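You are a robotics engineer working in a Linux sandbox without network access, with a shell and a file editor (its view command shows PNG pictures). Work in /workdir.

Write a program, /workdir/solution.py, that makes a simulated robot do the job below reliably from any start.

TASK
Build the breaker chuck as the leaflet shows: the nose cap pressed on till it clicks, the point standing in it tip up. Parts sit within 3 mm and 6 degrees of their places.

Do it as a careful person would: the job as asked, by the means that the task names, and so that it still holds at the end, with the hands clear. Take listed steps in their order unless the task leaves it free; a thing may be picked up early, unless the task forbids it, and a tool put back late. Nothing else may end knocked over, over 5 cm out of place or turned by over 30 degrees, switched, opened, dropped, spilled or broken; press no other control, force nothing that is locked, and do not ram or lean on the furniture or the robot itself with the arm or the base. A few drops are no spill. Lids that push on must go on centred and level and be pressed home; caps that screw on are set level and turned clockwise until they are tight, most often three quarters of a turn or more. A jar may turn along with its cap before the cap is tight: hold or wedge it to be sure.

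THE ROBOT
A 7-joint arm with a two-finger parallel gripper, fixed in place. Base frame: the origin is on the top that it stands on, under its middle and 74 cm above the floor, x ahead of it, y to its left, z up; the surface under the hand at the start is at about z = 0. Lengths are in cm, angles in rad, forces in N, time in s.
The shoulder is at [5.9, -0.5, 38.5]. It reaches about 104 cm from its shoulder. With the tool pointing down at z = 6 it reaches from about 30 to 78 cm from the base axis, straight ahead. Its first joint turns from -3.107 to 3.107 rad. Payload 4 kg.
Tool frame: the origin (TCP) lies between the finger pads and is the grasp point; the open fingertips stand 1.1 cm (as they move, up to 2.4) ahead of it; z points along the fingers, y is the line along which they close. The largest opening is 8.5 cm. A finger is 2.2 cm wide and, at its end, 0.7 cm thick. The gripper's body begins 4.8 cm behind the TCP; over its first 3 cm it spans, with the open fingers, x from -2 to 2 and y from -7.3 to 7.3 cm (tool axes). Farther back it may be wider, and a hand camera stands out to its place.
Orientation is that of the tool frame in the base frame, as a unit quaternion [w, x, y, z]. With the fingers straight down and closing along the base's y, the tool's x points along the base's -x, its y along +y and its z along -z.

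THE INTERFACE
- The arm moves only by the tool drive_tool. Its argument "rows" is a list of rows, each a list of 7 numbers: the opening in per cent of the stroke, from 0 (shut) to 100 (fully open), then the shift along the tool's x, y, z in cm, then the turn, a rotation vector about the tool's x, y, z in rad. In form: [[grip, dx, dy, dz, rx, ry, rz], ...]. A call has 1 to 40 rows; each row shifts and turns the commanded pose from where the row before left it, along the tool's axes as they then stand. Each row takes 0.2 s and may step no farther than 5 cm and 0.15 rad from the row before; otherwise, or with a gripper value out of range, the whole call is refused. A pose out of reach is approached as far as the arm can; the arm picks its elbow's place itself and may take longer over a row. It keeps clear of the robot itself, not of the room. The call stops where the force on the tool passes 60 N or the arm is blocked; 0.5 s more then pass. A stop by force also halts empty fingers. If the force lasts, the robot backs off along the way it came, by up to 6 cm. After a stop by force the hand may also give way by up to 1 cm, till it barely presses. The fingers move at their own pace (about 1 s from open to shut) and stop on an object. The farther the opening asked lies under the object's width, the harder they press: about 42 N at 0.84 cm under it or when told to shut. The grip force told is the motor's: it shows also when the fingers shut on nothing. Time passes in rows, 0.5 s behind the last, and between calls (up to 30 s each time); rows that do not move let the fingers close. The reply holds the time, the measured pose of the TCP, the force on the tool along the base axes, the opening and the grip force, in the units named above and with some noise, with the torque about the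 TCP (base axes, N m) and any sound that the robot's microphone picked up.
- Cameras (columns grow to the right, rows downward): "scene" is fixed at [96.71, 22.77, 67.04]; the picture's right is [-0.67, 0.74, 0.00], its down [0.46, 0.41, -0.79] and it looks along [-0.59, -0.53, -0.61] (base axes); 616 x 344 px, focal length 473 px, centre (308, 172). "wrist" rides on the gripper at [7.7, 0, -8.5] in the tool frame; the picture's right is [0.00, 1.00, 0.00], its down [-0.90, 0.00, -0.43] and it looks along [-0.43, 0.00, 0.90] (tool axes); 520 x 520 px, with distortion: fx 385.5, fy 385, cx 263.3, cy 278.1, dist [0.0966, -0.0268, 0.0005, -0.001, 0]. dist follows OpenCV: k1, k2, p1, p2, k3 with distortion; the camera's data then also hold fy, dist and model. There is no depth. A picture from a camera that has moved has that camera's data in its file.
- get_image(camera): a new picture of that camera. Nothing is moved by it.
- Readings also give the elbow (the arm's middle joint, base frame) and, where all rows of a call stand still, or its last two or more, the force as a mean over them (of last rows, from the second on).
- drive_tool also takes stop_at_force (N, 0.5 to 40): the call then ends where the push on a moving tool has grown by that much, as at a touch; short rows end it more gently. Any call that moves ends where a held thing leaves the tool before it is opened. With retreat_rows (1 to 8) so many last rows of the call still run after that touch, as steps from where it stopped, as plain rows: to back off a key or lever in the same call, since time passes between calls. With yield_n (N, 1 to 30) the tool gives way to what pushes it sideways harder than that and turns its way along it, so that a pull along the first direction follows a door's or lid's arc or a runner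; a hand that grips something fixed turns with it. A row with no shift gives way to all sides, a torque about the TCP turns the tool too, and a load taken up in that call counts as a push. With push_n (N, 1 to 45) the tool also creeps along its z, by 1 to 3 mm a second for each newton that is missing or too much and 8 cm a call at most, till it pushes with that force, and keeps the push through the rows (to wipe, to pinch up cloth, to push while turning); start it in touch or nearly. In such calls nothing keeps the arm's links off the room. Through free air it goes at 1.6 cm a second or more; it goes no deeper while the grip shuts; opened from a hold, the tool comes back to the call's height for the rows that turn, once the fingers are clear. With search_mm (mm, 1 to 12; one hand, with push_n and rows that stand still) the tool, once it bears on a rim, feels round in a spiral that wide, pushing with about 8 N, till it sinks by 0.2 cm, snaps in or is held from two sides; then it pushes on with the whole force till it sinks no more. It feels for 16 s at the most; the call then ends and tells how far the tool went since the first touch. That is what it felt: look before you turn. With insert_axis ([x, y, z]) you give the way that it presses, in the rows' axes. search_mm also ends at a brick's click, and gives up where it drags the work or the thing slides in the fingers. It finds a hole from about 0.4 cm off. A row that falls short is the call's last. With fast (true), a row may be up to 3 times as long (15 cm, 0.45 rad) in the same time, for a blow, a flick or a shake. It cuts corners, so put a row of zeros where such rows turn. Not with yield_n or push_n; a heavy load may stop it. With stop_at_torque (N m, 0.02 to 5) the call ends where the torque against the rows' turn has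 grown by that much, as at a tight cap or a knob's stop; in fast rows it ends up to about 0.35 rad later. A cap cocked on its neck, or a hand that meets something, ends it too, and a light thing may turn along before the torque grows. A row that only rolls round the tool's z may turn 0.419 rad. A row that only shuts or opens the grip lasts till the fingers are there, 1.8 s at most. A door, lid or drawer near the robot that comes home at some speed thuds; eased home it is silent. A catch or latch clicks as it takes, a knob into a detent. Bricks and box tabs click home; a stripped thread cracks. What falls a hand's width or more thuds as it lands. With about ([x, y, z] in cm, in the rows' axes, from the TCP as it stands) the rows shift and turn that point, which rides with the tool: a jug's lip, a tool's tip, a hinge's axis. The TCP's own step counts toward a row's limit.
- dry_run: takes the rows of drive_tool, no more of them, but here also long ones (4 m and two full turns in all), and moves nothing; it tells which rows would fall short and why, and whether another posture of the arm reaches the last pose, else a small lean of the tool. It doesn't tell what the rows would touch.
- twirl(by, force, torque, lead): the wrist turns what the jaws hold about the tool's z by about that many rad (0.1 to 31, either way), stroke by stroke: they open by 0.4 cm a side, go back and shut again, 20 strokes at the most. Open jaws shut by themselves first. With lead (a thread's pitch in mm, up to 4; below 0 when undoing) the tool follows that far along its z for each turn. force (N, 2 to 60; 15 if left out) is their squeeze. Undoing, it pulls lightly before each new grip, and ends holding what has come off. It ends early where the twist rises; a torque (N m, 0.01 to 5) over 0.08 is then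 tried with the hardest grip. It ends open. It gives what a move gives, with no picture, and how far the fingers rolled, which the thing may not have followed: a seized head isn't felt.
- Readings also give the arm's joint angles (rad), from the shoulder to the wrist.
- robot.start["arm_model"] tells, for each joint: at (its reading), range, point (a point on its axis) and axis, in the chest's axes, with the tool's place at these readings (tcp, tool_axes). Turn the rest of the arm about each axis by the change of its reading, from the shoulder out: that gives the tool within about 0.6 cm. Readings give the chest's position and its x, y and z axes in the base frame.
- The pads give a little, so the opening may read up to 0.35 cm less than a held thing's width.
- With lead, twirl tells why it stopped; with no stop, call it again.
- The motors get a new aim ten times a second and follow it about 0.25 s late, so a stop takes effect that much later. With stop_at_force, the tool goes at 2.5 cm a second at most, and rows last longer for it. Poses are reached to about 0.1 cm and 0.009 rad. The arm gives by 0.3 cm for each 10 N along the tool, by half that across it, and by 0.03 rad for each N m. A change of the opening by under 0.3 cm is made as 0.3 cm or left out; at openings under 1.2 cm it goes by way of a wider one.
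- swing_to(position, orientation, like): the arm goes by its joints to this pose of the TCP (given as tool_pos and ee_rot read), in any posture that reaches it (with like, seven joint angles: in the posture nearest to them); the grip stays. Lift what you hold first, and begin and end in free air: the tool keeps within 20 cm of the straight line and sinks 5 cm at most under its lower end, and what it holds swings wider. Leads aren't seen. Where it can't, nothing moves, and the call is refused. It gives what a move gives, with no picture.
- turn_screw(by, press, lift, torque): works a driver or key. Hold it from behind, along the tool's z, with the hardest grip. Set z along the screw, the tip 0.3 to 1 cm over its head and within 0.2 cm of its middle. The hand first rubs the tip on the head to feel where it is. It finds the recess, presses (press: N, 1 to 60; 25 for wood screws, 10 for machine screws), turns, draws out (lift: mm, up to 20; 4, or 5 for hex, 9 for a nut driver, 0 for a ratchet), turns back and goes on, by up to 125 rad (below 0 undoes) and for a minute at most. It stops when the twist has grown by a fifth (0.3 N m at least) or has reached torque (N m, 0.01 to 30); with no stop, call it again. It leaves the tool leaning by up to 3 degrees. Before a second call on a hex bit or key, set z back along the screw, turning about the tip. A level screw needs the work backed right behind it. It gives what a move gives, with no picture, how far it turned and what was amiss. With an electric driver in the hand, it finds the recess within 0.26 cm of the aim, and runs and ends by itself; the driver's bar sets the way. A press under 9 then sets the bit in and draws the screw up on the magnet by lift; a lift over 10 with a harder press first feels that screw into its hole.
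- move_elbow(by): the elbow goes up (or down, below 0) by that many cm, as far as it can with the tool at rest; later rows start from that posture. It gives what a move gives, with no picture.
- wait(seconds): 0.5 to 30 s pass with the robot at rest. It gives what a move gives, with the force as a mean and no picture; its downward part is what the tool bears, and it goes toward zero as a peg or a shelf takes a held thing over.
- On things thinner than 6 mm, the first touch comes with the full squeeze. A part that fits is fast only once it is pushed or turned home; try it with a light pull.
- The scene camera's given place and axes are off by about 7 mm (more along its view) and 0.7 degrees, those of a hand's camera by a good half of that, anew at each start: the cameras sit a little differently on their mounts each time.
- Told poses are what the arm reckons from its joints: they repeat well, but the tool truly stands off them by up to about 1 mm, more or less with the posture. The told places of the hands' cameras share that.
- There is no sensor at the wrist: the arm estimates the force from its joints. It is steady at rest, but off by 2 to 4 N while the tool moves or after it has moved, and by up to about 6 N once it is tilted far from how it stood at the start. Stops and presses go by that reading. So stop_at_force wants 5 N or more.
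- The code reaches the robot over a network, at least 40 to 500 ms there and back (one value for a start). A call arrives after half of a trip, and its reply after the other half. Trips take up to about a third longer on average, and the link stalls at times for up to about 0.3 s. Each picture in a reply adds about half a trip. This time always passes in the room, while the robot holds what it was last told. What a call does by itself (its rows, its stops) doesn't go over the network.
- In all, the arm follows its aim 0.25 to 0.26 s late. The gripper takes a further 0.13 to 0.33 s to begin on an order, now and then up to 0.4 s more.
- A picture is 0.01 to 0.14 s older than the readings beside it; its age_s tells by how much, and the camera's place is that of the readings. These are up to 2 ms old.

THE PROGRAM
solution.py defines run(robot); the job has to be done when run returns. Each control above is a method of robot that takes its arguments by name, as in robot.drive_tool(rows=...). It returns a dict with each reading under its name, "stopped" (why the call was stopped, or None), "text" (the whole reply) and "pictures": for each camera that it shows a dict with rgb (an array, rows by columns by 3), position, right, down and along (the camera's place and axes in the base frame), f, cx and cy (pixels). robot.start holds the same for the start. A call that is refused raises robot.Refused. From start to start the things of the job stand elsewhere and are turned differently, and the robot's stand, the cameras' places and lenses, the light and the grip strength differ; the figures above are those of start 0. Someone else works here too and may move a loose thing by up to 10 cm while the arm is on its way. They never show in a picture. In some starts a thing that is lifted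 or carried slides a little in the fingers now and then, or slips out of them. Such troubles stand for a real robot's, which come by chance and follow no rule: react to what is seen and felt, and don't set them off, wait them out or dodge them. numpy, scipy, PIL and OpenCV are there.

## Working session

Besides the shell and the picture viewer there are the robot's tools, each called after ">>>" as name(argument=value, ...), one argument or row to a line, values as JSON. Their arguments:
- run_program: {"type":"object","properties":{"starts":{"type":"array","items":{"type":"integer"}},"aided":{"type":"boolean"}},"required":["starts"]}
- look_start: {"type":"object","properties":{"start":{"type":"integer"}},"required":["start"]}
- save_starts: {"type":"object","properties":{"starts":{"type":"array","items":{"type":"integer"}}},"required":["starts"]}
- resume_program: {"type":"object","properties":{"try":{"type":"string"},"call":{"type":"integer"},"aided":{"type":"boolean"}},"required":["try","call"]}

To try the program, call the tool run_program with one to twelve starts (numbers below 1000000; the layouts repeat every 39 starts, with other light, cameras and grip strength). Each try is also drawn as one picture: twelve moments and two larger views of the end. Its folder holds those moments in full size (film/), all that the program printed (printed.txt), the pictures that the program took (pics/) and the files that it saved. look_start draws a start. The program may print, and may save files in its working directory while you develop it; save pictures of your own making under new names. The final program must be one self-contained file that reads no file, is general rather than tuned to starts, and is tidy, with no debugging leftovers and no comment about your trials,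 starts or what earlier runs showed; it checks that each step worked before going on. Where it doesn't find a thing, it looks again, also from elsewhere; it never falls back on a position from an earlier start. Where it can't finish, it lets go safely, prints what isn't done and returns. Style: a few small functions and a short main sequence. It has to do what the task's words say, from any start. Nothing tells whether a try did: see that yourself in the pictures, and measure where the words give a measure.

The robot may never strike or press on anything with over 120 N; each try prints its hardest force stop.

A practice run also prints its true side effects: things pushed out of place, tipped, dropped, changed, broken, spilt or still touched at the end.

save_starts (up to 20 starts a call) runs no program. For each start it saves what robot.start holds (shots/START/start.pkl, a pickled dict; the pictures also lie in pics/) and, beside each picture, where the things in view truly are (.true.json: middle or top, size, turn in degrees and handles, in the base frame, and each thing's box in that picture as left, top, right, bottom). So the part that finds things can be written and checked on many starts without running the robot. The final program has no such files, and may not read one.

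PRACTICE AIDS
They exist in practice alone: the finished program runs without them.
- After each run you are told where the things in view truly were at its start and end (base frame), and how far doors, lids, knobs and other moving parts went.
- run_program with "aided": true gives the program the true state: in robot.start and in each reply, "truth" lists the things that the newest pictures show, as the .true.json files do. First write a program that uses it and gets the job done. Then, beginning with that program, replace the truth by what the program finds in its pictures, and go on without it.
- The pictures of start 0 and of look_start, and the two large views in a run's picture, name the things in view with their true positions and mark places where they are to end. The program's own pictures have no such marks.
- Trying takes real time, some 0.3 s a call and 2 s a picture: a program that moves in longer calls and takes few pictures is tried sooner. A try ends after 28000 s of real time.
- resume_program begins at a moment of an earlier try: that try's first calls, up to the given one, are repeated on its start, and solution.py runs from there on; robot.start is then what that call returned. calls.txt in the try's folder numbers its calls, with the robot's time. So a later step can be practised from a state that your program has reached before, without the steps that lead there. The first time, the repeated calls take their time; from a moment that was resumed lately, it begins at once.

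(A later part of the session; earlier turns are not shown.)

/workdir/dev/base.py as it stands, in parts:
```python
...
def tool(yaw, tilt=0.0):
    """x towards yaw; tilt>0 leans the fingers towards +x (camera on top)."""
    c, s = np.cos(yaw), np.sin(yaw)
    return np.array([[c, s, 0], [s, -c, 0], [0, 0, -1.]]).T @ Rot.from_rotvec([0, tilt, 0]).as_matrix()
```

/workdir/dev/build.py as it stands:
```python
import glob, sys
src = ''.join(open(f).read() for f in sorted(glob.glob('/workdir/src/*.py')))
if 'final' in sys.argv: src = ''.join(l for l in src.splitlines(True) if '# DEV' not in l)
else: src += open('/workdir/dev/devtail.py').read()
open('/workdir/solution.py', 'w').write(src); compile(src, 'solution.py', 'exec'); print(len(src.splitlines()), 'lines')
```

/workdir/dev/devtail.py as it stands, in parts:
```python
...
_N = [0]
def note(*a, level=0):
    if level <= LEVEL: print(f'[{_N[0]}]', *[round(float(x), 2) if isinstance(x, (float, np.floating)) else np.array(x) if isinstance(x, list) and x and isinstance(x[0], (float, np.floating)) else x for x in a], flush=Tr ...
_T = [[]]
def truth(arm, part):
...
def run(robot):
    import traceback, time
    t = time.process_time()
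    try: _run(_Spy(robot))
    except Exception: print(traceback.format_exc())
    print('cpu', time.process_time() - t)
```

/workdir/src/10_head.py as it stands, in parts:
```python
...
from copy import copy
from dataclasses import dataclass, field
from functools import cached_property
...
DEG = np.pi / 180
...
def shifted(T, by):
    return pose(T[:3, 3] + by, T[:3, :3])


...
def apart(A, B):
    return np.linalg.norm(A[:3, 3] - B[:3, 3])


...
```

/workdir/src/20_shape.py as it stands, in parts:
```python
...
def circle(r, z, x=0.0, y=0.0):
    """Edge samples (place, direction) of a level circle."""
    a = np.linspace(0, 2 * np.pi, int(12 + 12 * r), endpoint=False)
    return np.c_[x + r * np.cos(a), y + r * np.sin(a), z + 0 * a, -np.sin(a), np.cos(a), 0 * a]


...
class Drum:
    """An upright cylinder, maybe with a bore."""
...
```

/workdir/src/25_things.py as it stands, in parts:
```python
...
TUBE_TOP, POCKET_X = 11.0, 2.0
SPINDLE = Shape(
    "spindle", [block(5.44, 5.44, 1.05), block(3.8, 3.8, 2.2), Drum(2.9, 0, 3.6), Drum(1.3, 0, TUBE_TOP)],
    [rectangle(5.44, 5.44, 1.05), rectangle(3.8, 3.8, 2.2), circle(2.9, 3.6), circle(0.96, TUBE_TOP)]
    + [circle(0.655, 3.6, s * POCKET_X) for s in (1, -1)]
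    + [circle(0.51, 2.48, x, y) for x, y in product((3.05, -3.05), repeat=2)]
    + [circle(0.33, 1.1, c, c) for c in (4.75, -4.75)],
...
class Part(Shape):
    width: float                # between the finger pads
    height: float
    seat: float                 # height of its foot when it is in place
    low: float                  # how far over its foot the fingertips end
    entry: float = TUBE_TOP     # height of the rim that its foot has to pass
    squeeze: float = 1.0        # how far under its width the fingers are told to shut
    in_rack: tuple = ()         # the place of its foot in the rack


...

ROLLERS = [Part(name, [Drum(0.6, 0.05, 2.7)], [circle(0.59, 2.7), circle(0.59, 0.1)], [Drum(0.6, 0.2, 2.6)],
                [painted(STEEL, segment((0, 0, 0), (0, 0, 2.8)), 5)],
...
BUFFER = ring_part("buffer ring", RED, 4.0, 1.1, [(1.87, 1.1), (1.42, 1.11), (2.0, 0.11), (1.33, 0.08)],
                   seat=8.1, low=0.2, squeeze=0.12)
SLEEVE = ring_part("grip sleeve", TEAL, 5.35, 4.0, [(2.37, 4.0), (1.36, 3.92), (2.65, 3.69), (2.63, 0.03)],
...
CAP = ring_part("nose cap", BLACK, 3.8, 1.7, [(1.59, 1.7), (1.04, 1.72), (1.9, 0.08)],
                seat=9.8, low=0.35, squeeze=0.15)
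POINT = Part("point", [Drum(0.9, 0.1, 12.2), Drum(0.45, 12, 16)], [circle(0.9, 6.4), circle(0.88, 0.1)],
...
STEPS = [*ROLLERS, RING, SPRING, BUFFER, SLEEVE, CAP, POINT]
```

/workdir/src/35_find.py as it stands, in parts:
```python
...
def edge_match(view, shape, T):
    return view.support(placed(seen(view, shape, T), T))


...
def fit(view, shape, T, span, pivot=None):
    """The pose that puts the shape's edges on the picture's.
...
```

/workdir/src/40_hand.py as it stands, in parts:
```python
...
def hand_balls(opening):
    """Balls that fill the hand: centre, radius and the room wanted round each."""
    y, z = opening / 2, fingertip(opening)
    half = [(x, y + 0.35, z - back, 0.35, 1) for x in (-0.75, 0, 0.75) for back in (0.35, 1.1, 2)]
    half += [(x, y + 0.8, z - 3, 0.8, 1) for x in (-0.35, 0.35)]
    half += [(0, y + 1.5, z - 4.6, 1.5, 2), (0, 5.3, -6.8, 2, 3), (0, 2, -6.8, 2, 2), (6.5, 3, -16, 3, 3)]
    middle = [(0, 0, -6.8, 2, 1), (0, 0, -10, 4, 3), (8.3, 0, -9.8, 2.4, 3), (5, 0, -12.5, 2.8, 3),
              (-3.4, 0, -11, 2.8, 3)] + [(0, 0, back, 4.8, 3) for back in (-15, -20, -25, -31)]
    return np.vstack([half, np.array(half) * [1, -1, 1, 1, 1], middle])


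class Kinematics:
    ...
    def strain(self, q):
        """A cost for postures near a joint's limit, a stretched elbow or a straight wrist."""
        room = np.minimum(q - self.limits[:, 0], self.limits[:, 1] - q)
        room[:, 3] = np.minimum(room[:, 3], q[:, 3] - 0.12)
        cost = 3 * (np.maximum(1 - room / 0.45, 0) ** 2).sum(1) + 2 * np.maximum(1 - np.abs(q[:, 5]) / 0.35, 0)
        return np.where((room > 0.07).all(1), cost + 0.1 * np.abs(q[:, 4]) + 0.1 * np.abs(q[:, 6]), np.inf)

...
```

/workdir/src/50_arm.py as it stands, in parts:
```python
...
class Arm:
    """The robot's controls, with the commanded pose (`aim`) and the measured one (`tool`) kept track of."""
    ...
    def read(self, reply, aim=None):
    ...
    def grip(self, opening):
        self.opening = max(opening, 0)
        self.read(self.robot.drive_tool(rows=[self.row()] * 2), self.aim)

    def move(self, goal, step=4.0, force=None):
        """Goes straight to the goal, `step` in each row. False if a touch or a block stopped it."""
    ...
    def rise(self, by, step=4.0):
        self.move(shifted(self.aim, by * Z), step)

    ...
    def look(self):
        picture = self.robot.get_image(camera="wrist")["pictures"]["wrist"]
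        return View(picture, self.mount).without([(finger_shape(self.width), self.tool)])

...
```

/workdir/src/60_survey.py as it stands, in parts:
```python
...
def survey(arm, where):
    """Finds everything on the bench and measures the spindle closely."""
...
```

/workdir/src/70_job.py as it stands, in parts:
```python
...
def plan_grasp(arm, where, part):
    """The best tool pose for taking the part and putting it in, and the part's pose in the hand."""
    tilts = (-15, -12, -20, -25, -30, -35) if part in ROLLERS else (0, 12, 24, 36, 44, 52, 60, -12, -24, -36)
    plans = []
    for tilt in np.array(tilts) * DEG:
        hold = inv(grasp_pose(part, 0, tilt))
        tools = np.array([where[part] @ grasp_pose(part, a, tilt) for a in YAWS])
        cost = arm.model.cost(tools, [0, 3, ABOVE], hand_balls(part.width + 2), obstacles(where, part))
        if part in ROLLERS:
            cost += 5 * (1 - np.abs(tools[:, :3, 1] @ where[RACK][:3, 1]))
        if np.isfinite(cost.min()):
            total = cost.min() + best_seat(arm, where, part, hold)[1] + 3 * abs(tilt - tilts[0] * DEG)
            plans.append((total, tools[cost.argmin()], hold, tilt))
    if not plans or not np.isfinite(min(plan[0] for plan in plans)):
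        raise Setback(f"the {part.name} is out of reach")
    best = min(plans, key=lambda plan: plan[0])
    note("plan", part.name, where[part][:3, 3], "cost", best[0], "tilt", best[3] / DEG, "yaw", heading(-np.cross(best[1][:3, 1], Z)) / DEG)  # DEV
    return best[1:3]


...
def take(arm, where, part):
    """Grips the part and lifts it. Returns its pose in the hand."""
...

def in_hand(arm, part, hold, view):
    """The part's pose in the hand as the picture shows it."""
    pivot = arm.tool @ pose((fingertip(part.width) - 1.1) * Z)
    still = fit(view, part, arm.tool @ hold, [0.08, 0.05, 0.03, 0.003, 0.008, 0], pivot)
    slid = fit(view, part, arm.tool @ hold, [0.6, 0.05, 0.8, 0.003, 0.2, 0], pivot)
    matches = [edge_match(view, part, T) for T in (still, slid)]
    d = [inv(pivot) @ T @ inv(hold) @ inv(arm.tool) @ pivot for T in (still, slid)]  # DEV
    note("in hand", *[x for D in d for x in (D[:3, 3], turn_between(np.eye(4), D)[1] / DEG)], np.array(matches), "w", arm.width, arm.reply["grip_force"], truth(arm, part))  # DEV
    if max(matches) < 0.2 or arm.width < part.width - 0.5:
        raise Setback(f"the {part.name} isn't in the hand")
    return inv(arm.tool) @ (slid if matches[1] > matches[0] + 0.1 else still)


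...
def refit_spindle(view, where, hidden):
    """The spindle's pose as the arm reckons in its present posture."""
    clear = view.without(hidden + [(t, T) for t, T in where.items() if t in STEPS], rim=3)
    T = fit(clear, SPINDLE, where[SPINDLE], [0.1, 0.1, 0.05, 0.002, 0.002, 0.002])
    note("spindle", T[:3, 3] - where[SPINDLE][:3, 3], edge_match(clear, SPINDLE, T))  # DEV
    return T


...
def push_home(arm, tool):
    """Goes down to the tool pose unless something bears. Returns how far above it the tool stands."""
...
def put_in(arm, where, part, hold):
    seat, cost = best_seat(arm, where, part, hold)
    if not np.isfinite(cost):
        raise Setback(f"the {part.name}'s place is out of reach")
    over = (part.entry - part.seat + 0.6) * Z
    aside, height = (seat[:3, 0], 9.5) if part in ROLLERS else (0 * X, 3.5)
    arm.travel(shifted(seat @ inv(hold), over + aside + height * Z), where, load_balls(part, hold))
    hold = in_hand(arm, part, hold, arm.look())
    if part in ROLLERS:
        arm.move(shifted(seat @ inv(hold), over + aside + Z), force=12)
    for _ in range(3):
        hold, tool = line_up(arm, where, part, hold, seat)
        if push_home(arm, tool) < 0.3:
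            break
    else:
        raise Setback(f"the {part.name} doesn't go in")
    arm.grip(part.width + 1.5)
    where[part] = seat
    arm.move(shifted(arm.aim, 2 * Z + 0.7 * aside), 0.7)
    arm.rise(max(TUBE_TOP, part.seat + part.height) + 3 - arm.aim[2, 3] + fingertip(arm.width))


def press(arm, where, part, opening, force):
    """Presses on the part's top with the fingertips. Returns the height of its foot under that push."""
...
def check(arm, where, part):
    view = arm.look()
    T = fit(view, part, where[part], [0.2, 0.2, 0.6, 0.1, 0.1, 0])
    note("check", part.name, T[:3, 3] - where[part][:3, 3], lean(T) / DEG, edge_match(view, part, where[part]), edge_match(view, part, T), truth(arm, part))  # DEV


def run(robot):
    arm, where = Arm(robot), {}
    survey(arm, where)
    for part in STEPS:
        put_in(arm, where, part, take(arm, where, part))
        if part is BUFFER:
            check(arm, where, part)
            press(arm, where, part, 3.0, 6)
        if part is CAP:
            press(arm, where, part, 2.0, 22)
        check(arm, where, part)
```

View /workdir/view/b.png

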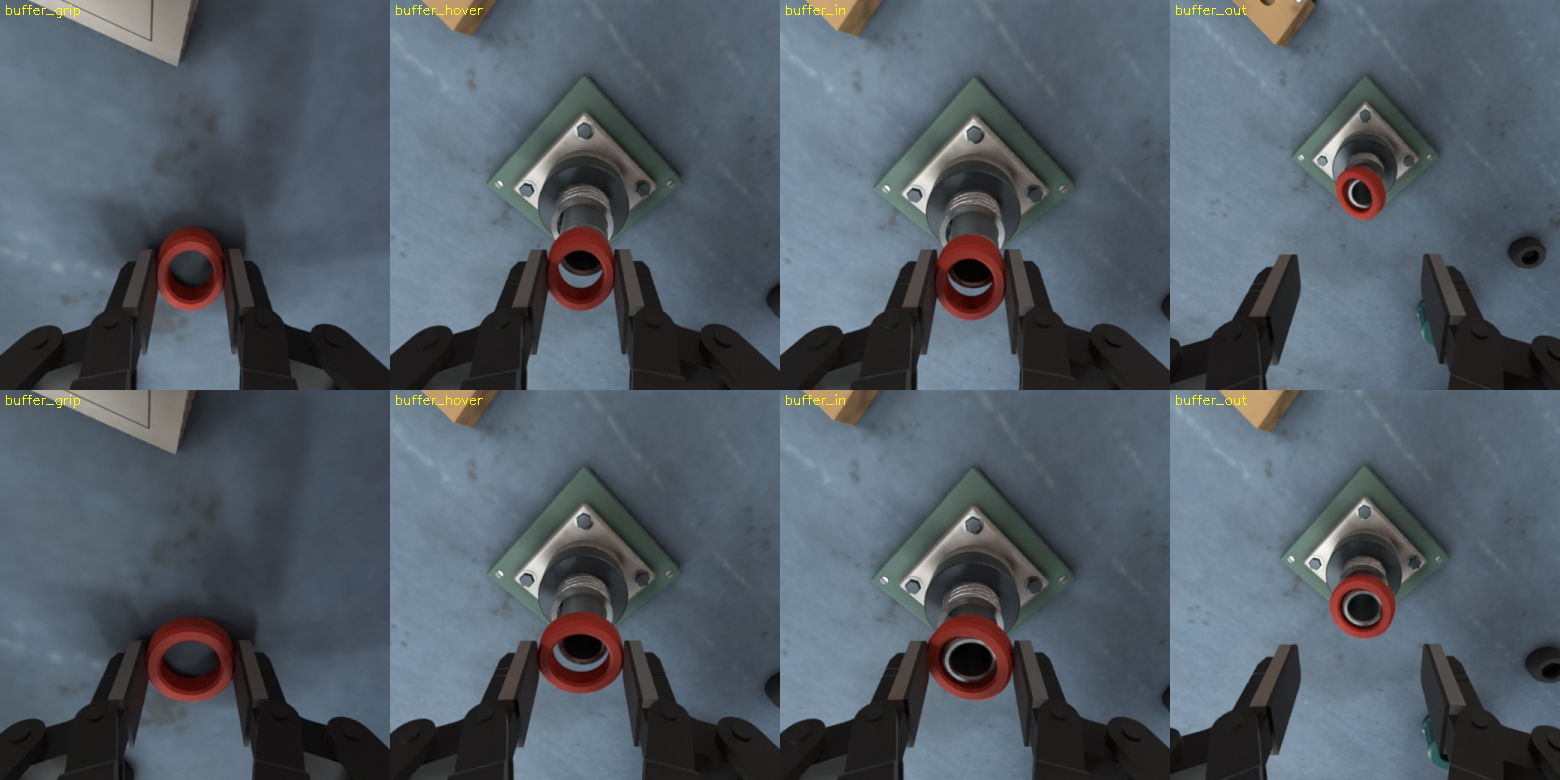

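```bash
cd /workdir; python - <<'EOF'
s=open('src/25_things.py').read()
s=s.replace("[circle(0.59, 2.7), circle(0.59, 0.1)], [Drum(0.6, 0.2, 2.6)],","[circle(0.48, 2.8), circle(0.6, 2.68), circle(0.6, 0.12)],\n                [Drum(0.6, 0.2, 2.6)],")
s=s.replace("[Drum(0.6, 0.05, 2.7)]","[Drum(0.6, 0.1, 2.68), Drum(0.5, 0, 2.8)]")
s=s.replace("seat=8.1, low=0.2, squeeze=0.12)","seat=8.1, low=0.2, squeeze=0.35, soft=True)").replace("seat=9.8, low=0.35, squeeze=0.15)","seat=9.8, low=0.35, squeeze=0.27, soft=True)")
s=s.replace("    in_rack: tuple","    soft: bool = False          # a grip squashes it\n    in_rack: tuple")
open('src/25_things.py','w').write(s)
s=open('src/40_hand.py').read()
s=s.replace("middle = [(0, 0, -6.8, 2, 1)","middle = [(0, 0, -6.8, 2, 0.5)").replace("(0, 2, -6.8, 2, 2)","(0, 2.6, -6.8, 2, 1)")
s=s.replace("+ 2 * np.maximum(1 - np.abs(q[:, 5]) / 0.35, 0)","+ np.maximum(1 - np.abs(q[:, 5]) / 0.3, 0)")
open('src/40_hand.py','w').write(s)
s=open('src/70_job.py').read()
s=s.replace("(0, 12, 24, 36, 44, 52, 60, -12, -24, -36)","(12, 0, 24, 36, 44, 52, 60, -12, -24, -36)")
s=s.replace("+ 3 * abs(tilt - tilts[0] * DEG)","+ (2 if tilt > 0 else 6) * abs(tilt - tilts[0] * DEG)")
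s=s.replace('''    still = fit(view, part, arm.tool @ hold, [0.08, 0.05, 0.03, 0.003, 0.008, 0], pivot)
    slid = fit(view, part, arm.tool @ hold, [0.6, 0.05, 0.8, 0.003, 0.2, 0], pivot)
    matches = [edge_match(view, part, T) for T in (still, slid)]
''','''    shape = squashed(part, arm.width)
    still = fit(view, shape, arm.tool @ hold, [0.08, 0.05, 0.06, 0.003, 0.008, 0], pivot)
    slid = fit(view, shape, arm.tool @ hold, [0.6, 0.05, 0.8, 0.003, 0.2, 0], pivot)
    matches = [edge_match(view, shape, T) for T in (still, slid)]
    record("hand", part=part.name, hold=hold, tool=arm.tool, mount=arm.mount, width=arm.width, still=still, slid=slid)  # DEV
''')
s=s.replace('''def in_hand(''','''def squashed(part, width):
    """The part's shape between fingers that are this far apart."""
    flat = min(width / part.width, 1) if part.soft else 1
    return replace(part, edges=[edge * np.tile([flat ** -0.9, flat, 1], 2) for edge in part.edges])


def in_hand(''')
s=s.replace("arm.width < part.width - 0.5:","arm.width < part.width - 0.7:").replace("matches[1] > matches[0] + 0.1 ","matches[1] > matches[0] + 0.15 ")
s=s.replace('''        if push_home(arm, tool) < 0.3:
            break
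''','''        if part.soft:
            arm.move(shifted(tool, (part.entry - part.seat - (0.35 if part is BUFFER else 1.0)) * Z), 0.1, force=6)
            note("soft", arm.tool[:3, 3] - tool[:3, 3] + part.seat * Z, arm.force)  # DEV
            in_hand(arm, part, hold, arm.look())  # DEV
            arm.grip(part.width + 0.3)
            break
        if push_home(arm, tool) < 0.3:
            break
''')
s=s.replace("    arm.rise(max(TUBE_TOP, part.seat + part.height) + 3 -","    arm.rise(max(TUBE_TOP + part.soft, part.seat + part.height) + 3 -")
s=s[:s.index("def run(robot)")]+'''def run(robot):
    arm, where = Arm(robot), {}
    survey(arm, where)
    for part in STEPS:
        for _ in range(3):
            try:
                put_in(arm, where, part, take(arm, where, part))
                break
            except Setback as why:
                note("SETBACK", why)
                if arm.reply["grip_force"] > 15 and arm.width > part.width - 0.3:
                    raise
                where.pop(part, None)
        else:
            return
        if part is BUFFER:
            check(arm, where, part)
            press(arm, where, part, 3.0, 6)
        if part is CAP:
            check(arm, where, part)
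            press(arm, where, part, 2.0, 22)
        check(arm, where, part)
'''
s=s.replace('''    note("check", part.name''','''    record("check", part=part.name, where={k.name: v for k, v in where.items()}, tool=arm.tool, mount=arm.mount, width=arm.width)  # DEV
    note("check", part.name''')
s=s.replace('''    note("spindle", T''','''    record("spindle", T=T, S=where[SPINDLE])  # DEV
    note("spindle", T''')
open('src/70_job.py','w').write(s)
s=open('src/10_head.py').read()
s=s.replace("import dataclass, field","import dataclass, field, replace")
open('src/10_head.py','w').write(s)
s=open('dev/devtail.py').read()
s=s.replace("_T = [[]]","_T = [[]]; _R = []\ndef record(kind, **kw): _R.append(dict(kind=kind, n=_N[0], truth=_T[0], **kw))")
s=s.replace("    print('cpu'","    import pickle; pickle.dump(_R, open('records.pkl', 'wb'))\n    print('cpu'")
open('dev/devtail.py','w').write(s)
EOF
python dev/build.py
```

```text
1090 lines
```

>>> run_program(
  starts=[0,1,2,3,4,5],
  aided=true,
)

```text
start 0: the program ran to its end; ended at 99 s after 49 calls; force stops 0; side effects: ch roller1 is still touched; picture: runs/010_start0/film.png
truly, at the start (base frame, cm): locking roller middle [69.7, -20.6, 3.4], turned -171.0 degrees; locking roller middle [65.5, -21.3, 3.4], turned -171.0 degrees; locking ring middle [48.7, -32.3, 1.1], turned -19.0 degrees; coil spring middle [18.8, -28.6, 1.2], turned -153.0 degrees; buffer ring middle [28.8, -37.9, 0.6], turned -36.0 degrees; grip sleeve middle [27.1, -14.5, 2.0], turned -75.0 degrees; short breaker point middle [74.2, -19.9, 8.4], turned -171.0 degrees; rubber nose cap middle [29.3, -28.2, 0.9], turned -6.0 degrees; chuck leaflet middle [55.5, -51.1, 13.3], turned -171.0 degrees
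truly, at the end (base frame, cm): locking roller middle [69.7, -20.6, 3.4], turned -171.0 degrees; locking roller middle [53.4, -19.2, 5.0], turned -6.0 degrees; locking ring middle [48.7, -32.3, 1.1], turned -19.0 degrees; coil spring middle [18.8, -28.6, 1.2], turned -153.0 degrees; buffer ring middle [28.8, -37.9, 0.6], turned -36.0 degrees; grip sleeve middle [27.1, -14.5, 2.0], turned -75.0 degrees; short breaker point middle [74.2, -19.9, 8.4], turned -171.0 degrees; rubber nose cap middle [29.3, -28.2, 0.9], turned -6.0 degrees; chuck leaflet middle [55.5, -51.1, 13.3], turned -171.0 degrees
19] racked [-0.01  0.   -0.  ] 0.6 0.34
[19] plan first locking roller [ 65.64 -21.2    2.  ] cost 3.65 tilt -15.0 yaw -155.94
[20] travel [ 64.54 -21.69  13.9 ] cost 0.0 lifts 0.0 0.0 1 q [-0.45  0.91  0.    1.37 -0.31  0.71 -2.05]
[22] rack [ 69.97 -20.52   0.  ] -170.87 0.95
[22] racked [-0.01  0.01 -0.  ] 0.64 0.35
[26] gripped 1.2 36.3 off [ 0.09 -0.01 -0.01]
[27] in hand [ 0.   -0.01  0.09] 0.01 [-0.51 -0.02  0.74] -3.61 [0.37 0.57] w 1.2 36.3 TRUE [65.5, -21.3, 3.4] tilt 0 in tool [-0.42 -0.01  2.69]
[30] in hand [-0.08 -0.03  0.  ] 0.02 [ 0.28 -0.03 -0.54] 3.4 [0.46 0.56] w 1.2 36.1 TRUE [65.6, -21.3, 11.4] tilt 0 in tool [-0.44 -0.1   2.67]
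[30] travel [ 55.38 -18.81  18.21] cost 0.02 lifts 0.0 0.0 2 q [-0.31  0.86  0.    1.29  0.1   1.17  0.43]
[33] in hand [0.11 0.02 0.1 ] 0.08 [ 0.51  0.03 -0.53] 4.33 [0.54 0.61] w 1.2 35.8 TRUE [54.5, -19.0, 15.7] tilt 4 in tool [-0.41  0.04  2.67]
[36] in hand [0.01 0.01 0.01] 0.02 [ 0.39  0.03 -0.59] 4.26 [0.44 0.53] w 1.2 35.7 TRUE [53.4, -19.2, 6.3] tilt 4 in tool [-0.39  0.06  2.64]
[36] spindle [ 0.1  -0.05  0.02] 0.71
[36] line up [ 0.09 -0.01  0.05] aim off [-0.02 -0.05 -0.02] [0.06 0.15 0.28]
[38] push [-0.02 -0.05  0.5 ] [0.1 1.  0.6] False
[39] push [ 0.02 -0.05  0.48] [-0.2  0.6  1.1] False
[41] in hand [-0.01  0.01 -0.01] -0.07 [ 0.51  0.01 -0.68] 1.7 [0.44 0.54] w 1.2 36.4 TRUE [53.4, -19.2, 6.3] tilt 2 in tool [-0.41  0.05  2.71]
[41] spindle [ 0.06 -0.07  0.04] 0.73
[41] line up [ 0.05 -0.01 -0.  ] aim off [ 0.03 -0.06  0.03] [ 0.08 -0.06  0.28]
[43] push [ 0.03 -0.04  0.49] [0.  0.5 1.1] False
[44] push [ 0.07 -0.04  0.49] [0.  1.3 1.8] False
[46] in hand [0.02 0.01 0.  ] -0.05 [ 0.52  0.03 -0.63] 1.31 [0.46 0.55] w 1.2 36.2 TRUE [53.4, -19.1, 6.3] tilt 1 in tool [-0.4  -0.01  2.64]
[46] spindle [ 0.08 -0.08  0.04] 0.71
[46] line up [ 0.05 -0.04  0.07] aim off [ 0.02 -0.04 -0.03] [ 0.07 -0.13  0.28]
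[48] push [ 0.02 -0.03  0.46] [0.2 0.7 1.9] False
[49] push [ 0.04 -0.03  0.46] [0.1 1.3 1.8] False
[49] SETBACK the first locking roller doesn't go in
Traceback (most recent call last):
  File "solution.py", line 1087, in run
    try: _run(_Spy(robot))
         ~~~~^^^^^^^^^^^^^
  File "solution.py", line 1043, in run
    put_in(arm, where, part, take(arm, where, part))
    ~~~~~~^^^^^^^^^^^^^^^^^^^^^^^^^^^^^^^^^^^^^^^^^^
  File "solution.py", line 1006, in put_in
    raise Setback(f"the {part.name} doesn't go in")
<run_path>.Setback: the first locking roller doesn't go in

cpu 10.785975244000001

start 1: the program ran to its end; ended at 89 s after 45 calls; force stops 0; side effects: ch roller1 is still touched; picture: runs/010_start1/film.png
truly, at the start (base frame, cm): locking roller middle [25.3, 30.6, 3.4], turned 9.0 degrees; locking roller middle [29.5, 31.3, 3.4], turned 9.0 degrees; locking ring middle [36.6, 13.0, 1.1], turned -38.0 degrees; coil spring middle [69.7, 33.9, 1.2], turned -152.0 degrees; buffer ring middle [69.7, 26.7, 0.6], turned 113.0 degrees; grip sleeve middle [58.0, 32.4, 2.0], turned -114.0 degrees; short breaker point middle [20.8, 29.9, 8.4], turned 9.0 degrees; rubber nose cap middle [27.0, 37.7, 0.9], turned 9.0 degrees; chuck leaflet middle [34.6, 57.3, 13.3], turned 14.0 degrees
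truly, at the end (base frame, cm): locking roller middle [25.3, 30.6, 3.4], turned 9.0 degrees; locking roller middle [47.3, 30.0, 5.0], turned -6.0 degrees; locking ring middle [36.6, 13.0, 1.1], turned -38.0 degrees; coil spring middle [69.7, 33.9, 1.2], turned -152.0 degrees; buffer ring middle [69.7, 26.7, 0.6], turned 113.0 degrees; grip sleeve middle [58.0, 32.4, 2.0], turned -114.0 degrees; short breaker point middle [20.8, 29.9, 8.4], turned 9.0 degrees; rubber nose cap middle [27.0, 37.7, 0.9], turned 9.0 degrees; chuck leaflet middle [34.6, 57.3, 13.3], turned 14.0 degrees
8 0.07 0.04] spindle [44.45 29.44] 9.09 rms px 0.63
[14] pockets [2.71 2.31]
[14] plan first locking roller [29.66 31.17  2.  ] cost 3.45 tilt -15.0 yaw 24.18
[15] travel [30.75 31.66 13.9 ] cost 0.0 lifts 0.0 0.0 2 q [ 0.83  0.75  0.    1.75 -0.13  0.88 -0.31]
[18] rack [24.89 30.38  0.  ] 9.23 0.91
[18] racked [ 0.05  0.02 -0.  ] 0.56 0.34
[22] gripped 1.2 20.6 off [ 0.02 -0.   -0.04]
[23] in hand [0.01 0.06 0.01] -0.01 [-0.41  0.09  0.88] -2.8 [0.23 0.51] w 1.2 20.6 TRUE [29.5, 31.2, 3.4] tilt 1 in tool [-0.2   0.02  2.69]
[26] in hand [-0.01 -0.01 -0.01] -0.01 [ 0.22 -0.01 -0.39] 2.15 [0.47 0.51] w 1.2 20.5 TRUE [29.4, 31.3, 11.4] tilt 1 in tool [-0.29 -0.06  2.71]
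[26] travel [49.14 30.26 18.42] cost 0.24 lifts 0.0 0.15 2 q [ 0.56  0.87  0.    1.27 -0.09  1.2  -0.36]
[29] in hand [-0.01  0.01 -0.01] -0.01 [ 0.27  0.02 -0.49] 3.27 [0.44 0.44] w 1.2 20.1 TRUE [48.3, 30.1, 15.8] tilt 3 in tool [-0.3   0.02  2.71]
[32] in hand [ 0.   -0.01 -0.  ] 0.01 [ 0.29  0.01 -0.49] 2.91 [0.38 0.49] w 1.2 20.4 TRUE [47.4, 30.0, 6.3] tilt 3 in tool [-0.18 -0.01  2.67]
[32] spindle [-0.04  0.04 -0.06] 0.65
[32] line up [-0.02  0.04 -0.02] aim off [-0.02  0.   -0.04] [-0.12  0.   -0.08]
[34] push [0.02 0.04 0.49] [2.  0.1 1.1] False
[35] push [0.06 0.03 0.47] [ 0.1 -1.6  9.8] True
[37] in hand [ 0.02 -0.    0.  ] 0.05 [ 0.28  0.01 -0.33] -0.52 [0.38 0.39] w 1.2 20.1 TRUE [47.3, 29.9, 6.4] tilt 1 in tool [-0.33  0.03  2.66]
[37] spindle [-0.02  0.05 -0.07] 0.62
[37] line up [-0.06  0.07 -0.08] aim off [ 0.01 -0.03  0.02] [0.01 0.13 0.02]
[39] push [0.02 0.05 0.47] [1.5 1.1 0.9] False
[40] push [0.07 0.04 0.46] [2.1 0.8 0.8] False
[42] in hand [ 0.04 -0.01  0.01] 0.02 [ 0.41  0.01 -0.39] -2.36 [0.44 0.45] w 1.2 20.9 TRUE [47.3, 30.0, 6.5] tilt 2 in tool [-0.33 -0.05  2.58]
[42] spindle [-0.02  0.05 -0.06] 0.64
[42] line up [-0.09  0.04 -0.07] aim off [ 0.02 -0.01  0.03] [-0.01  0.18 -0.09]
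[44] push [0.01 0.05 0.43] [3.  0.8 1.4] False
[45] push [0.01 0.05 0.43] [2.9 0.5 0.9] False
[45] SETBACK the first locking roller doesn't go in
Traceback (most recent call last):
  File "solution.py", line 1087, in run
    try: _run(_Spy(robot))
         ~~~~^^^^^^^^^^^^^
  File "solution.py", line 1043, in run
    put_in(arm, where, part, take(arm, where, part))
    ~~~~~~^^^^^^^^^^^^^^^^^^^^^^^^^^^^^^^^^^^^^^^^^^
  File "solution.py", line 1006, in put_in
    raise Setback(f"the {part.name} doesn't go in")
<run_path>.Setback: the first locking roller doesn't go in

cpu 11.387269951

start 2: the program ran to its end; ended at 344 s after 175 calls; force stops 0; side effects: ch sleeve is still touched; picture: runs/010_start2/film.png
truly, at the start (base frame, cm): locking roller middle [25.3, 35.6, 3.4], turned 9.0 degrees; locking roller middle [29.5, 36.3, 3.4], turned 9.0 degrees; locking ring middle [53.7, 42.7, 1.1], turned 55.0 degrees; coil spring middle [41.1, 47.7, 1.2], turned -110.0 degrees; buffer ring middle [31.3, 18.8, 0.6], turned 144.0 degrees; grip sleeve middle [57.9, 23.2, 2.0], turned 80.0 degrees; short breaker point middle [20.8, 34.9, 8.4], turned 9.0 degrees; rubber nose cap middle [63.2, 36.8, 0.9], turned 131.0 degrees
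truly, at the end (base frame, cm): locking ring middle [44.6, 34.6, 4.7], turned 34.0 degrees; coil spring middle [44.4, 34.6, 6.9], turned -145.0 degrees; buffer ring middle [45.0, 34.9, 10.8], turned 87.0 degrees; grip sleeve middle [44.7, 34.7, 12.8], turned 104.0 degrees; short breaker point middle [20.8, 34.9, 8.4], turned 9.0 degrees; rubber nose cap middle [63.2, 36.8, 0.9], turned 131.0 degrees; chuck leaflet middle [46.9, 63.7, 13.3], turned -5.0 degrees
] check buffer ring [0.07 0.24 1.07] 0.54 0.27 0.48 TRUE [45.2, 35.1, 10.7] tilt 53 in tool [0.99 0.05 7.26]
[146] plan grip sleeve [57.59 22.85  0.  ] cost 0.15 tilt 12.0 yaw 15.0
[147] travel [57.4  22.8  12.03] cost 0.0 lifts 0.0 0.0 1 q [ 0.44  0.82  0.    1.67  0.08  0.45 -0.24]
[149] close grip sleeve 0.7 [57.83 23.08  0.  ]
[153] gripped 5.32 34.8 off [ 0.   -0.04 -0.02]
[154] in hand [ 0.02  0.11 -0.03] 0.03 [ 0.08  0.12 -0.09] 0.93 [0.76 0.77] w 5.32 34.8 TRUE [57.9, 23.1, 2.0] tilt 0 in tool [-0.15  0.03  2.06]
[157] in hand [0.   0.01 0.  ] 0.1 [ 0.01  0.01 -0.  ] 0.19 [0.75 0.75] w 5.32 34.6 TRUE [57.9, 23.1, 10.0] tilt 0 in tool [-0.08  0.02  2.06]
[157] travel [44.22 34.41 19.12] cost 0.25 lifts 0.0 0.15 2 q [ 0.74  0.61  0.    1.8   0.02  0.52 -0.07]
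[160] in hand [ 0.02 -0.03 -0.08] 0.39 [ 0.02 -0.03 -0.09] 0.91 [0.74 0.74] w 5.32 34.2 TRUE [44.5, 34.6, 17.1] tilt 0 in tool [-0.13  0.03  2.02]
[162] in hand [-0.01  0.02 -0.02] 0.25 [-0.01  0.02 -0.02] 0.44 [0.73 0.73] w 5.32 34.3 TRUE [44.4, 34.5, 13.5] tilt 0 in tool [-0.16  0.01  2.  ]
[162] spindle [-0.03  0.04  0.03] 0.72
[162] line up [-0.01  0.09  0.05] aim off [-0.02 -0.03 -0.04] [ 0.07 -0.05 -0.04]
[164] push [ 0.14 -0.02  5.53] [2.2 1.9 1.2] False
[165] push [0.17 0.01 5.48] [1.5 0.1 1.3] False
[167] in hand [ 0.07 -0.03  0.04] 0.16 [ 0.06 -0.03  0.05] 0.24 [0.73 0.72] w 5.32 33.8 TRUE [44.4, 34.6, 13.4] tilt 1 in tool [-0.08 -0.02  2.06]
[167] spindle [0.   0.08 0.02] 0.74
[167] line up [0.04 0.04 0.13] aim off [-0.08 -0.03 -0.08] [-0.1  -0.1   0.09]
[169] push [0.14 0.04 5.49] [3.2 0.6 1. ] False
[170] push [0.14 0.05 5.46] [ 3.2 -0.4  1.9] False
[172] in hand [-0.07  0.03 -0.02] 0.0 [-0.1   0.03  0.01] -0.47 [0.72 0.71] w 5.32 34.0 TRUE [44.4, 34.6, 13.5] tilt 1 in tool [-0.13 -0.02  2.04]
[172] spindle [-0.02  0.05  0.03] 0.73
[172] line up [0.   0.03 0.04] aim off [-0.01  0.07 -0.02] [-0.06  0.32  0.2 ]
[174] push [ 0.13 -0.01  5.37] [ 2.1 -0.9  0.5] False
[175] push [0.28 0.07 5.2 ] [2.5 0.7 1. ] False
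[175] SETBACK the grip sleeve doesn't go in
Traceback (most recent call last):
  File "solution.py", line 1087, in run
    try: _run(_Spy(robot))
         ~~~~^^^^^^^^^^^^^
  File "solution.py", line 1043, in run
    put_in(arm, where, part, take(arm, where, part))
    ~~~~~~^^^^^^^^^^^^^^^^^^^^^^^^^^^^^^^^^^^^^^^^^^
  File "solution.py", line 1006, in put_in
    raise Setback(f"the {part.name} doesn't go in")
<run_path>.Setback: the grip sleeve doesn't go in

cpu 33.254039153

start 3: the program ran to its end; ended at 144 s after 73 calls; force stops 0; side effects: ch roller0 is still touched; picture: runs/010_start3/film.png
truly, at the start (base frame, cm): locking roller middle [35.3, 35.6, 3.4], turned 9.0 degrees; locking roller middle [39.5, 36.3, 3.4], turned 9.0 degrees; locking ring middle [67.3, 34.9, 1.1], turned -68.0 degrees; coil spring middle [76.5, 33.4, 1.2], turned -7.0 degrees; buffer ring middle [58.1, 45.3, 0.6], turned 127.0 degrees; grip sleeve middle [82.7, 45.4, 2.0], turned -116.0 degrees; short breaker point middle [30.8, 34.9, 8.4], turned 9.0 degrees; rubber nose cap middle [23.9, 38.4, 0.9], turned 180.0 degrees; chuck leaflet middle [43.4, 63.3, 13.3], turned 2.0 degrees
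truly, at the end (base frame, cm): locking roller middle [52.7, 34.1, 5.0], turned -164.0 degrees; locking roller middle [56.5, 35.0, 3.8], turned -4.0 degrees; locking ring middle [67.3, 34.9, 1.1], turned -68.0 degrees; coil spring middle [76.5, 33.4, 1.2], turned -7.0 degrees; buffer ring middle [58.1, 45.3, 0.6], turned 127.0 degrees; grip sleeve middle [82.7, 45.4, 2.0], turned -116.0 degrees; chuck leaflet middle [43.4, 63.3, 13.3], turned 2.0 degrees
  2.83]
[50] in hand [0.04 0.1  0.01] 0.04 [ 0.16  0.1  -0.13] 0.4 [0.63 0.6 ] w 1.2 18.5 TRUE [35.3, 35.5, 11.4] tilt 3 in tool [-0.21 -0.    2.78]
[50] travel [50.18 33.6  17.65] cost 0.06 lifts 0.0 0.0 2 q [0.76 0.68 0.   1.78 0.48 0.43 2.14]
[53] in hand [-0.1  -0.01 -0.01] 0.0 [ 0.3  -0.12 -0.8 ] 12.05 [0.11 0.36] w 1.2 19.2 TRUE [51.4, 33.8, 15.1] tilt 2 in tool [-0.35  0.    2.79]
[56] in hand [-0.07 -0.02 -0.08] 0.02 [ 0.38 -0.05 -0.33] 2.64 [0.17 0.47] w 1.2 18.6 TRUE [52.7, 34.0, 5.1] tilt 1 in tool [-0.15 -0.07  2.75]
[56] spindle [ 0.01 -0.05  0.02] 0.6
[56] line up [1.06 0.24 0.11] aim off [-0.44 -0.13 -0.14] [ 0.01  0.39 -0.11]
[58] in hand [-0.07  0.02  0.01] -0.01 [-0.14  0.03  0.11] 0.75 [0.45 0.47] w 1.2 18.2 TRUE [52.7, 34.0, 5.1] tilt 2 in tool [-0.15 -0.03  2.68]
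[58] spindle [ 0.03 -0.02  0.04] 0.57
[58] line up [0.93 0.26 0.19] aim off [-0.05 -0.04 -0.34] [ 0.34 -4.4  -0.48]
[60] in hand [0.02 0.   0.01] 0.05 [-0.04 -0.    0.07] 12.49 [0.39 0.57] w 1.2 17.7 TRUE [52.7, 34.1, 5.1] tilt 2 in tool [-0.12 -0.    2.63]
[60] spindle [ 0.02 -0.01  0.01] 0.54
[60] line up [1.18 0.26 0.21] aim off [-0.11  0.01 -0.45] [ 0.15 -7.25 -0.74]
[62] push [-0.88 -0.2   1.19] [-1.2  1.7  0.5] False
[63] push [-0.87 -0.23  1.13] [-0.6  0.8  1.3] False
[65] in hand [0.01 0.09 0.  ] 0.01 [-0.7   0.01  0.81] -0.18 [0.35 0.47] w 1.2 18.5 TRUE [52.7, 34.1, 5.6] tilt 1 in tool [0.13 0.07 2.51]
[65] spindle [0.01 0.01 0.02] 0.44
[65] line up [ 0.57  0.16 -0.05] aim off [-0.86 -0.26 -0.03] [ 0.21 -6.33 -0.54]
[67] push [-0.85 -0.25  1.12] [-0.8  0.7  2.3] False
[68] push [-0.86 -0.2   1.1 ] [-0.8  1.1  1.8] False
[70] in hand [ 0.01 -0.    0.01] 0.02 [-0.71 -0.01  0.83] -0.1 [0.42 0.55] w 1.2 18.4 TRUE [52.6, 34.0, 5.6] tilt 1 in tool [0.13 0.05 2.44]
[70] spindle [0.   0.01 0.02] 0.46
[70] line up [ 0.6   0.23 -0.01] aim off [-0.93 -0.24 -0.08] [ 0.27 -6.41 -0.69]
[72] push [-0.89 -0.2   1.07] [-1.3  0.   0. ] False
[73] push [-0.89 -0.15  1.08] [-1.5  1.7 -0.4] False
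[73] SETBACK the second locking roller doesn't go in
Traceback (most recent call last):
  File "solution.py", line 1087, in run
    try: _run(_Spy(robot))
         ~~~~^^^^^^^^^^^^^
  File "solution.py", line 1043, in run
    put_in(arm, where, part, take(arm, where, part))
    ~~~~~~^^^^^^^^^^^^^^^^^^^^^^^^^^^^^^^^^^^^^^^^^^
  File "solution.py", line 1006, in put_in
    raise Setback(f"the {part.name} doesn't go in")
<run_path>.Setback: the second locking roller doesn't go in

cpu 12.827203541

start 4: the program ran to its end; ended at 389 s after 190 calls; force stops 0; side effects: ch sleeve is still touched; picture: runs/010_start4/film.png
truly, at the start (base frame, cm): locking roller middle [36.0, 7.3, 3.4], turned -36.0 degrees; locking roller middle [39.4, 4.8, 3.4], turned -36.0 degrees; locking ring middle [77.2, -26.2, 1.1], turned 35.0 degrees; coil spring middle [63.9, -4.3, 1.2], turned 151.0 degrees; buffer ring middle [39.7, -19.9, 0.6], turned 159.0 degrees; grip sleeve middle [54.5, 5.1, 2.0], turned 127.0 degrees; short breaker point middle [32.3, 10.0, 8.4], turned -36.0 degrees; rubber nose cap middle [33.4, -2.8, 0.9], turned 5.0 degrees; chuck leaflet middle [69.2, 16.1, 13.3], turned -42.0 degrees
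truly, at the end (base frame, cm): locking ring middle [48.9, -7.0, 4.7], turned -31.0 degrees; coil spring middle [48.9, -7.1, 6.9], turned -110.0 degrees; buffer ring middle [49.1, -6.9, 10.9], turned -26.0 degrees; grip sleeve middle [48.9, -7.0, 12.7], turned 106.0 degrees; short breaker point middle [32.3, 10.0, 8.4], turned -36.0 degrees; rubber nose cap middle [33.4, -2.8, 0.9], turned 5.0 degrees; chuck leaflet middle [69.2, 16.1, 13.3], turned -42.0 degrees
0] check buffer ring [-0.02 -0.04 -0.  ] 5.59 0.41 0.41 TRUE [49.3, -6.8, 11.0] tilt 37 in tool [0.55 0.06 6.97]
[160] plan grip sleeve [54.13  5.44  0.  ] cost 0.45 tilt 12.0 yaw -45.0
[161] travel [54.    5.58 12.03] cost 0.0 lifts 0.0 0.0 2 q [ 0.23  0.75  0.    1.86  0.41  0.46 -1.38]
[164] close grip sleeve 0.75 [54.36  5.06  0.  ]
[168] gripped 5.32 39.3 off [ 0.12 -0.02 -0.07]
[169] in hand [0.03 0.14 0.06] 0.0 [-0.01  0.14  0.1 ] -0.04 [0.71 0.71] w 5.32 39.3 TRUE [54.4, 5.0, 2.0] tilt 0 in tool [-0.29  0.03  2.11]
[172] in hand [-0.03 -0.01  0.05] 0.04 [-0.06 -0.01  0.08] 0.09 [0.7  0.71] w 5.32 39.4 TRUE [54.4, 5.0, 9.9] tilt 0 in tool [-0.22 -0.    2.15]
[172] travel [48.89 -6.88 19.33] cost 0.25 lifts 0.0 0.15 2 q [-0.03  0.53  0.    1.96  0.35  0.59 -1.42]
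[175] in hand [ 0.    0.03 -0.02] 0.26 [ 0.03  0.03 -0.05] 0.9 [0.7  0.69] w 5.32 39.6 TRUE [49.0, -7.0, 17.2] tilt 0 in tool [-0.28  0.01  2.12]
[177] in hand [ 0.02 -0.04  0.  ] 0.14 [ 0.03 -0.04 -0.01] 0.43 [0.7 0.7] w 5.32 39.8 TRUE [49.0, -7.0, 13.7] tilt 0 in tool [-0.29 -0.04  2.11]
[177] spindle [-0.06  0.04 -0.01] 0.75
[177] line up [-0.1   0.06 -0.02] aim off [-0.01  0.01  0.01] [-0.03  0.24  0.03]
[179] push [0.09 0.06 5.14] [ 0.6 -0.7  0.9] False
[180] push [0.12 0.08 5.09] [1.  0.  0.9] False
[182] in hand [-0.04 -0.01 -0.  ] 0.21 [-0.03 -0.01 -0.01] 0.57 [0.72 0.71] w 5.32 39.4 TRUE [48.9, -7.0, 13.7] tilt 0 in tool [-0.34  0.02  2.05]
[182] spindle [-0.06  0.05  0.  ] 0.77
[182] line up [-0.08  0.06  0.04] aim off [ 0.01 -0.03 -0.03] [0.12 0.16 0.04]
[184] push [0.08 0.07 4.97] [2.1 0.8 0.3] False
[185] push [0.07 0.06 4.98] [ 2.6  1.2 -0.7] False
[187] in hand [ 0.04  0.03 -0.02] 0.17 [ 0.06  0.03 -0.03] 0.46 [0.72 0.71] w 5.32 39.7 TRUE [48.9, -7.0, 13.6] tilt 1 in tool [-0.29 -0.03  2.05]
[187] spindle [-0.06  0.03 -0.  ] 0.75
[187] line up [-0.01  0.06  0.12] aim off [-0.05  0.02 -0.14] [ 0.13 -0.05 -0.02]
[189] push [0.08 0.03 5.01] [1.5 1.5 0.4] False
[190] push [0.06 0.02 4.92] [1.8 2.3 1.4] False
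[190] SETBACK the grip sleeve doesn't go in
Traceback (most recent call last):
  File "solution.py", line 1087, in run
    try: _run(_Spy(robot))
         ~~~~^^^^^^^^^^^^^
  File "solution.py", line 1043, in run
    put_in(arm, where, part, take(arm, where, part))
    ~~~~~~^^^^^^^^^^^^^^^^^^^^^^^^^^^^^^^^^^^^^^^^^^
  File "solution.py", line 1006, in put_in
    raise Setback(f"the {part.name} doesn't go in")
<run_path>.Setback: the grip sleeve doesn't go in

cpu 33.51020799

start 5: the program ran to its end; ended at 399 s after 228 calls; force stops 0; side effects: none; picture: runs/010_start5/film.png
truly, at the start (base frame, cm): locking roller middle [40.3, 30.6, 3.4], turned 9.0 degrees; locking roller middle [44.5, 31.3, 3.4], turned 9.0 degrees; locking ring middle [52.7, 39.9, 1.1], turned -30.0 degrees; coil spring middle [52.4, 19.8, 1.2], turned 119.0 degrees; buffer ring middle [63.7, 40.5, 0.6], turned 156.0 degrees; grip sleeve middle [70.2, 13.6, 2.0], turned -154.0 degrees; short breaker point middle [35.8, 29.9, 8.4], turned 9.0 degrees; rubber nose cap middle [43.1, 38.0, 0.9], turned 21.0 degrees; chuck leaflet middle [51.2, 55.4, 13.3], turned -1.0 degrees
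truly, at the end (base frame, cm): locking ring middle [59.6, 29.7, 4.7], turned -50.0 degrees; buffer ring middle [81.3, 48.6, 0.6], turned -68.0 degrees; grip sleeve middle [59.6, 29.6, 7.7], turned -146.0 degrees; short breaker point middle [59.5, 29.6, 14.0], turned 36.0 degrees; rubber nose cap middle [59.5, 29.6, 10.8], turned -42.0 degrees; chuck leaflet middle [51.2, 55.4, 13.3], turned -1.0 degrees
tilt 0 in tool [-0.07  0.04  1.95]
[187] travel [59.31 29.58 18.38] cost 0.23 lifts 0.0 0.15 2 q [ 0.52  0.79  0.    1.44  0.03  0.71 -0.12]
[190] in hand [-0.11 -0.02 -0.08] 0.02 [-0.15 -0.01 -0.02] 0.46 [0.6  0.59] w 3.6 2.9 TRUE [59.6, 29.7, 16.4] tilt 0 in tool [-0.07 -0.01  1.96]
[192] in hand [ 0.01  0.03 -0.02] -0.07 [ 0.17 -0.02 -0.27] 0.98 [0.45 0.59] w 3.72 4.4 TRUE [59.6, 29.7, 12.9] tilt 0 in tool [-0.11 -0.02  1.9 ]
[192] spindle [-0.06  0.   -0.  ] 0.67
[192] line up [-0.    0.07  0.02] aim off [-0.07 -0.03 -0.05] [-0.15 -0.06  0.14]
[194] soft [ 0.02 -0.01  9.91] [ 0.  -2.7  0.4]
[195] in hand [-0.03 -0.02 -0.  ] -0.02 [ 0.56 -0.05 -0.24] -13.64 [0.25 0.64] w 3.84 7.7 TRUE [59.7, 29.7, 11.2] tilt 15 in tool [-0.06  0.06  1.94]
[200] check nose cap [0.06 0.07 0.09] 3.88 0.38 0.52 TRUE [59.6, 29.7, 11.1] tilt 15 in tool [-0.95  0.06  5.79]
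[201] travel [59.41 29.64 17.63] cost 0.0 lifts 0.0 0.0 1 q [0.5  0.92 0.   1.15 0.   1.06 0.02]
[204] HEARD snap
[204] press 9.89 [-6.8 -4.9 18.3] 2.0 ['snap'] TRUE [59.5, 29.6, 10.8] tilt 0 in tool [0.01 0.1  3.22]
[206] check nose cap [-0.07 -0.08  0.17] 0.78 0.39 0.73 TRUE [59.5, 29.6, 10.8] tilt 0 in tool [0.08 0.07 7.74]
[206] plan point [35.66 29.93  0.4 ] cost 0.23 tilt 12.0 yaw -6.02
[207] travel [35.38 29.96 20.31] cost 0.0 lifts 0.0 0.0 2 q [ 0.92  0.48  0.    2.02  0.34  0.56 -1.31]
[210] rack [39.95 30.63  0.  ] 8.94 0.95
[210] racked [-0.05  0.    0.  ] 0.74 0.44
[214] gripped 1.76 21.1 off [-0.02 -0.01  0.04]
[215] in hand [-0.   -0.03  0.01] -0.56 [ 0.06 -0.04  0.65] -5.6 [0.53 0.79] w 1.76 21.1 TRUE [35.8, 29.9, 8.4] tilt 0 in tool [-0.38  0.03  3.88]
[218] in hand [-0.   -0.01  0.  ] -0.06 [-0.11 -0.01  0.3 ] -0.45 [0.71 0.71] w 1.76 20.7 TRUE [35.8, 29.9, 16.5] tilt 0 in tool [-0.37  0.01  3.86]
[218] travel [58.81 29.36 28.04] cost 0.0 lifts 0.0 0.0 1 q [ 0.52  0.6   0.    1.49  0.05  0.74 -0.14]
[220] in hand [-0.02 -0.03 -0.  ] -0.02 [-0.45 -0.02 -0.2 ] 6.02 [0.55 0.79] w 1.76 20.4 TRUE [59.6, 29.7, 24.3] tilt 6 in tool [-0.38 -0.01  3.85]
[222] in hand [ 0.05 -0.01  0.01] 0.2 [ 0.03 -0.01  0.06] 0.26 [0.71 0.7 ] w 1.76 20.8 TRUE [59.7, 29.7, 20.6] tilt 1 in tool [-0.43  0.01  3.83]
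[222] spindle [-0.05  0.02 -0.01] 0.76
[222] line up [-0.11  0.01  0.02] aim off [-0.02 -0.01 -0.03] [-0.05 -0.03  0.03]
[224] push [-0.03 -0.02 -0.17] [ 1.5 -0.5 -2.2] True
[228] check point [-0.03 -0.05  0.55] 3.02 0.56 0.64 TRUE [59.5, 29.6, 14.0] tilt 0 in tool [-2.44  0.04 13.19]
cpu 40.876379431000004
```

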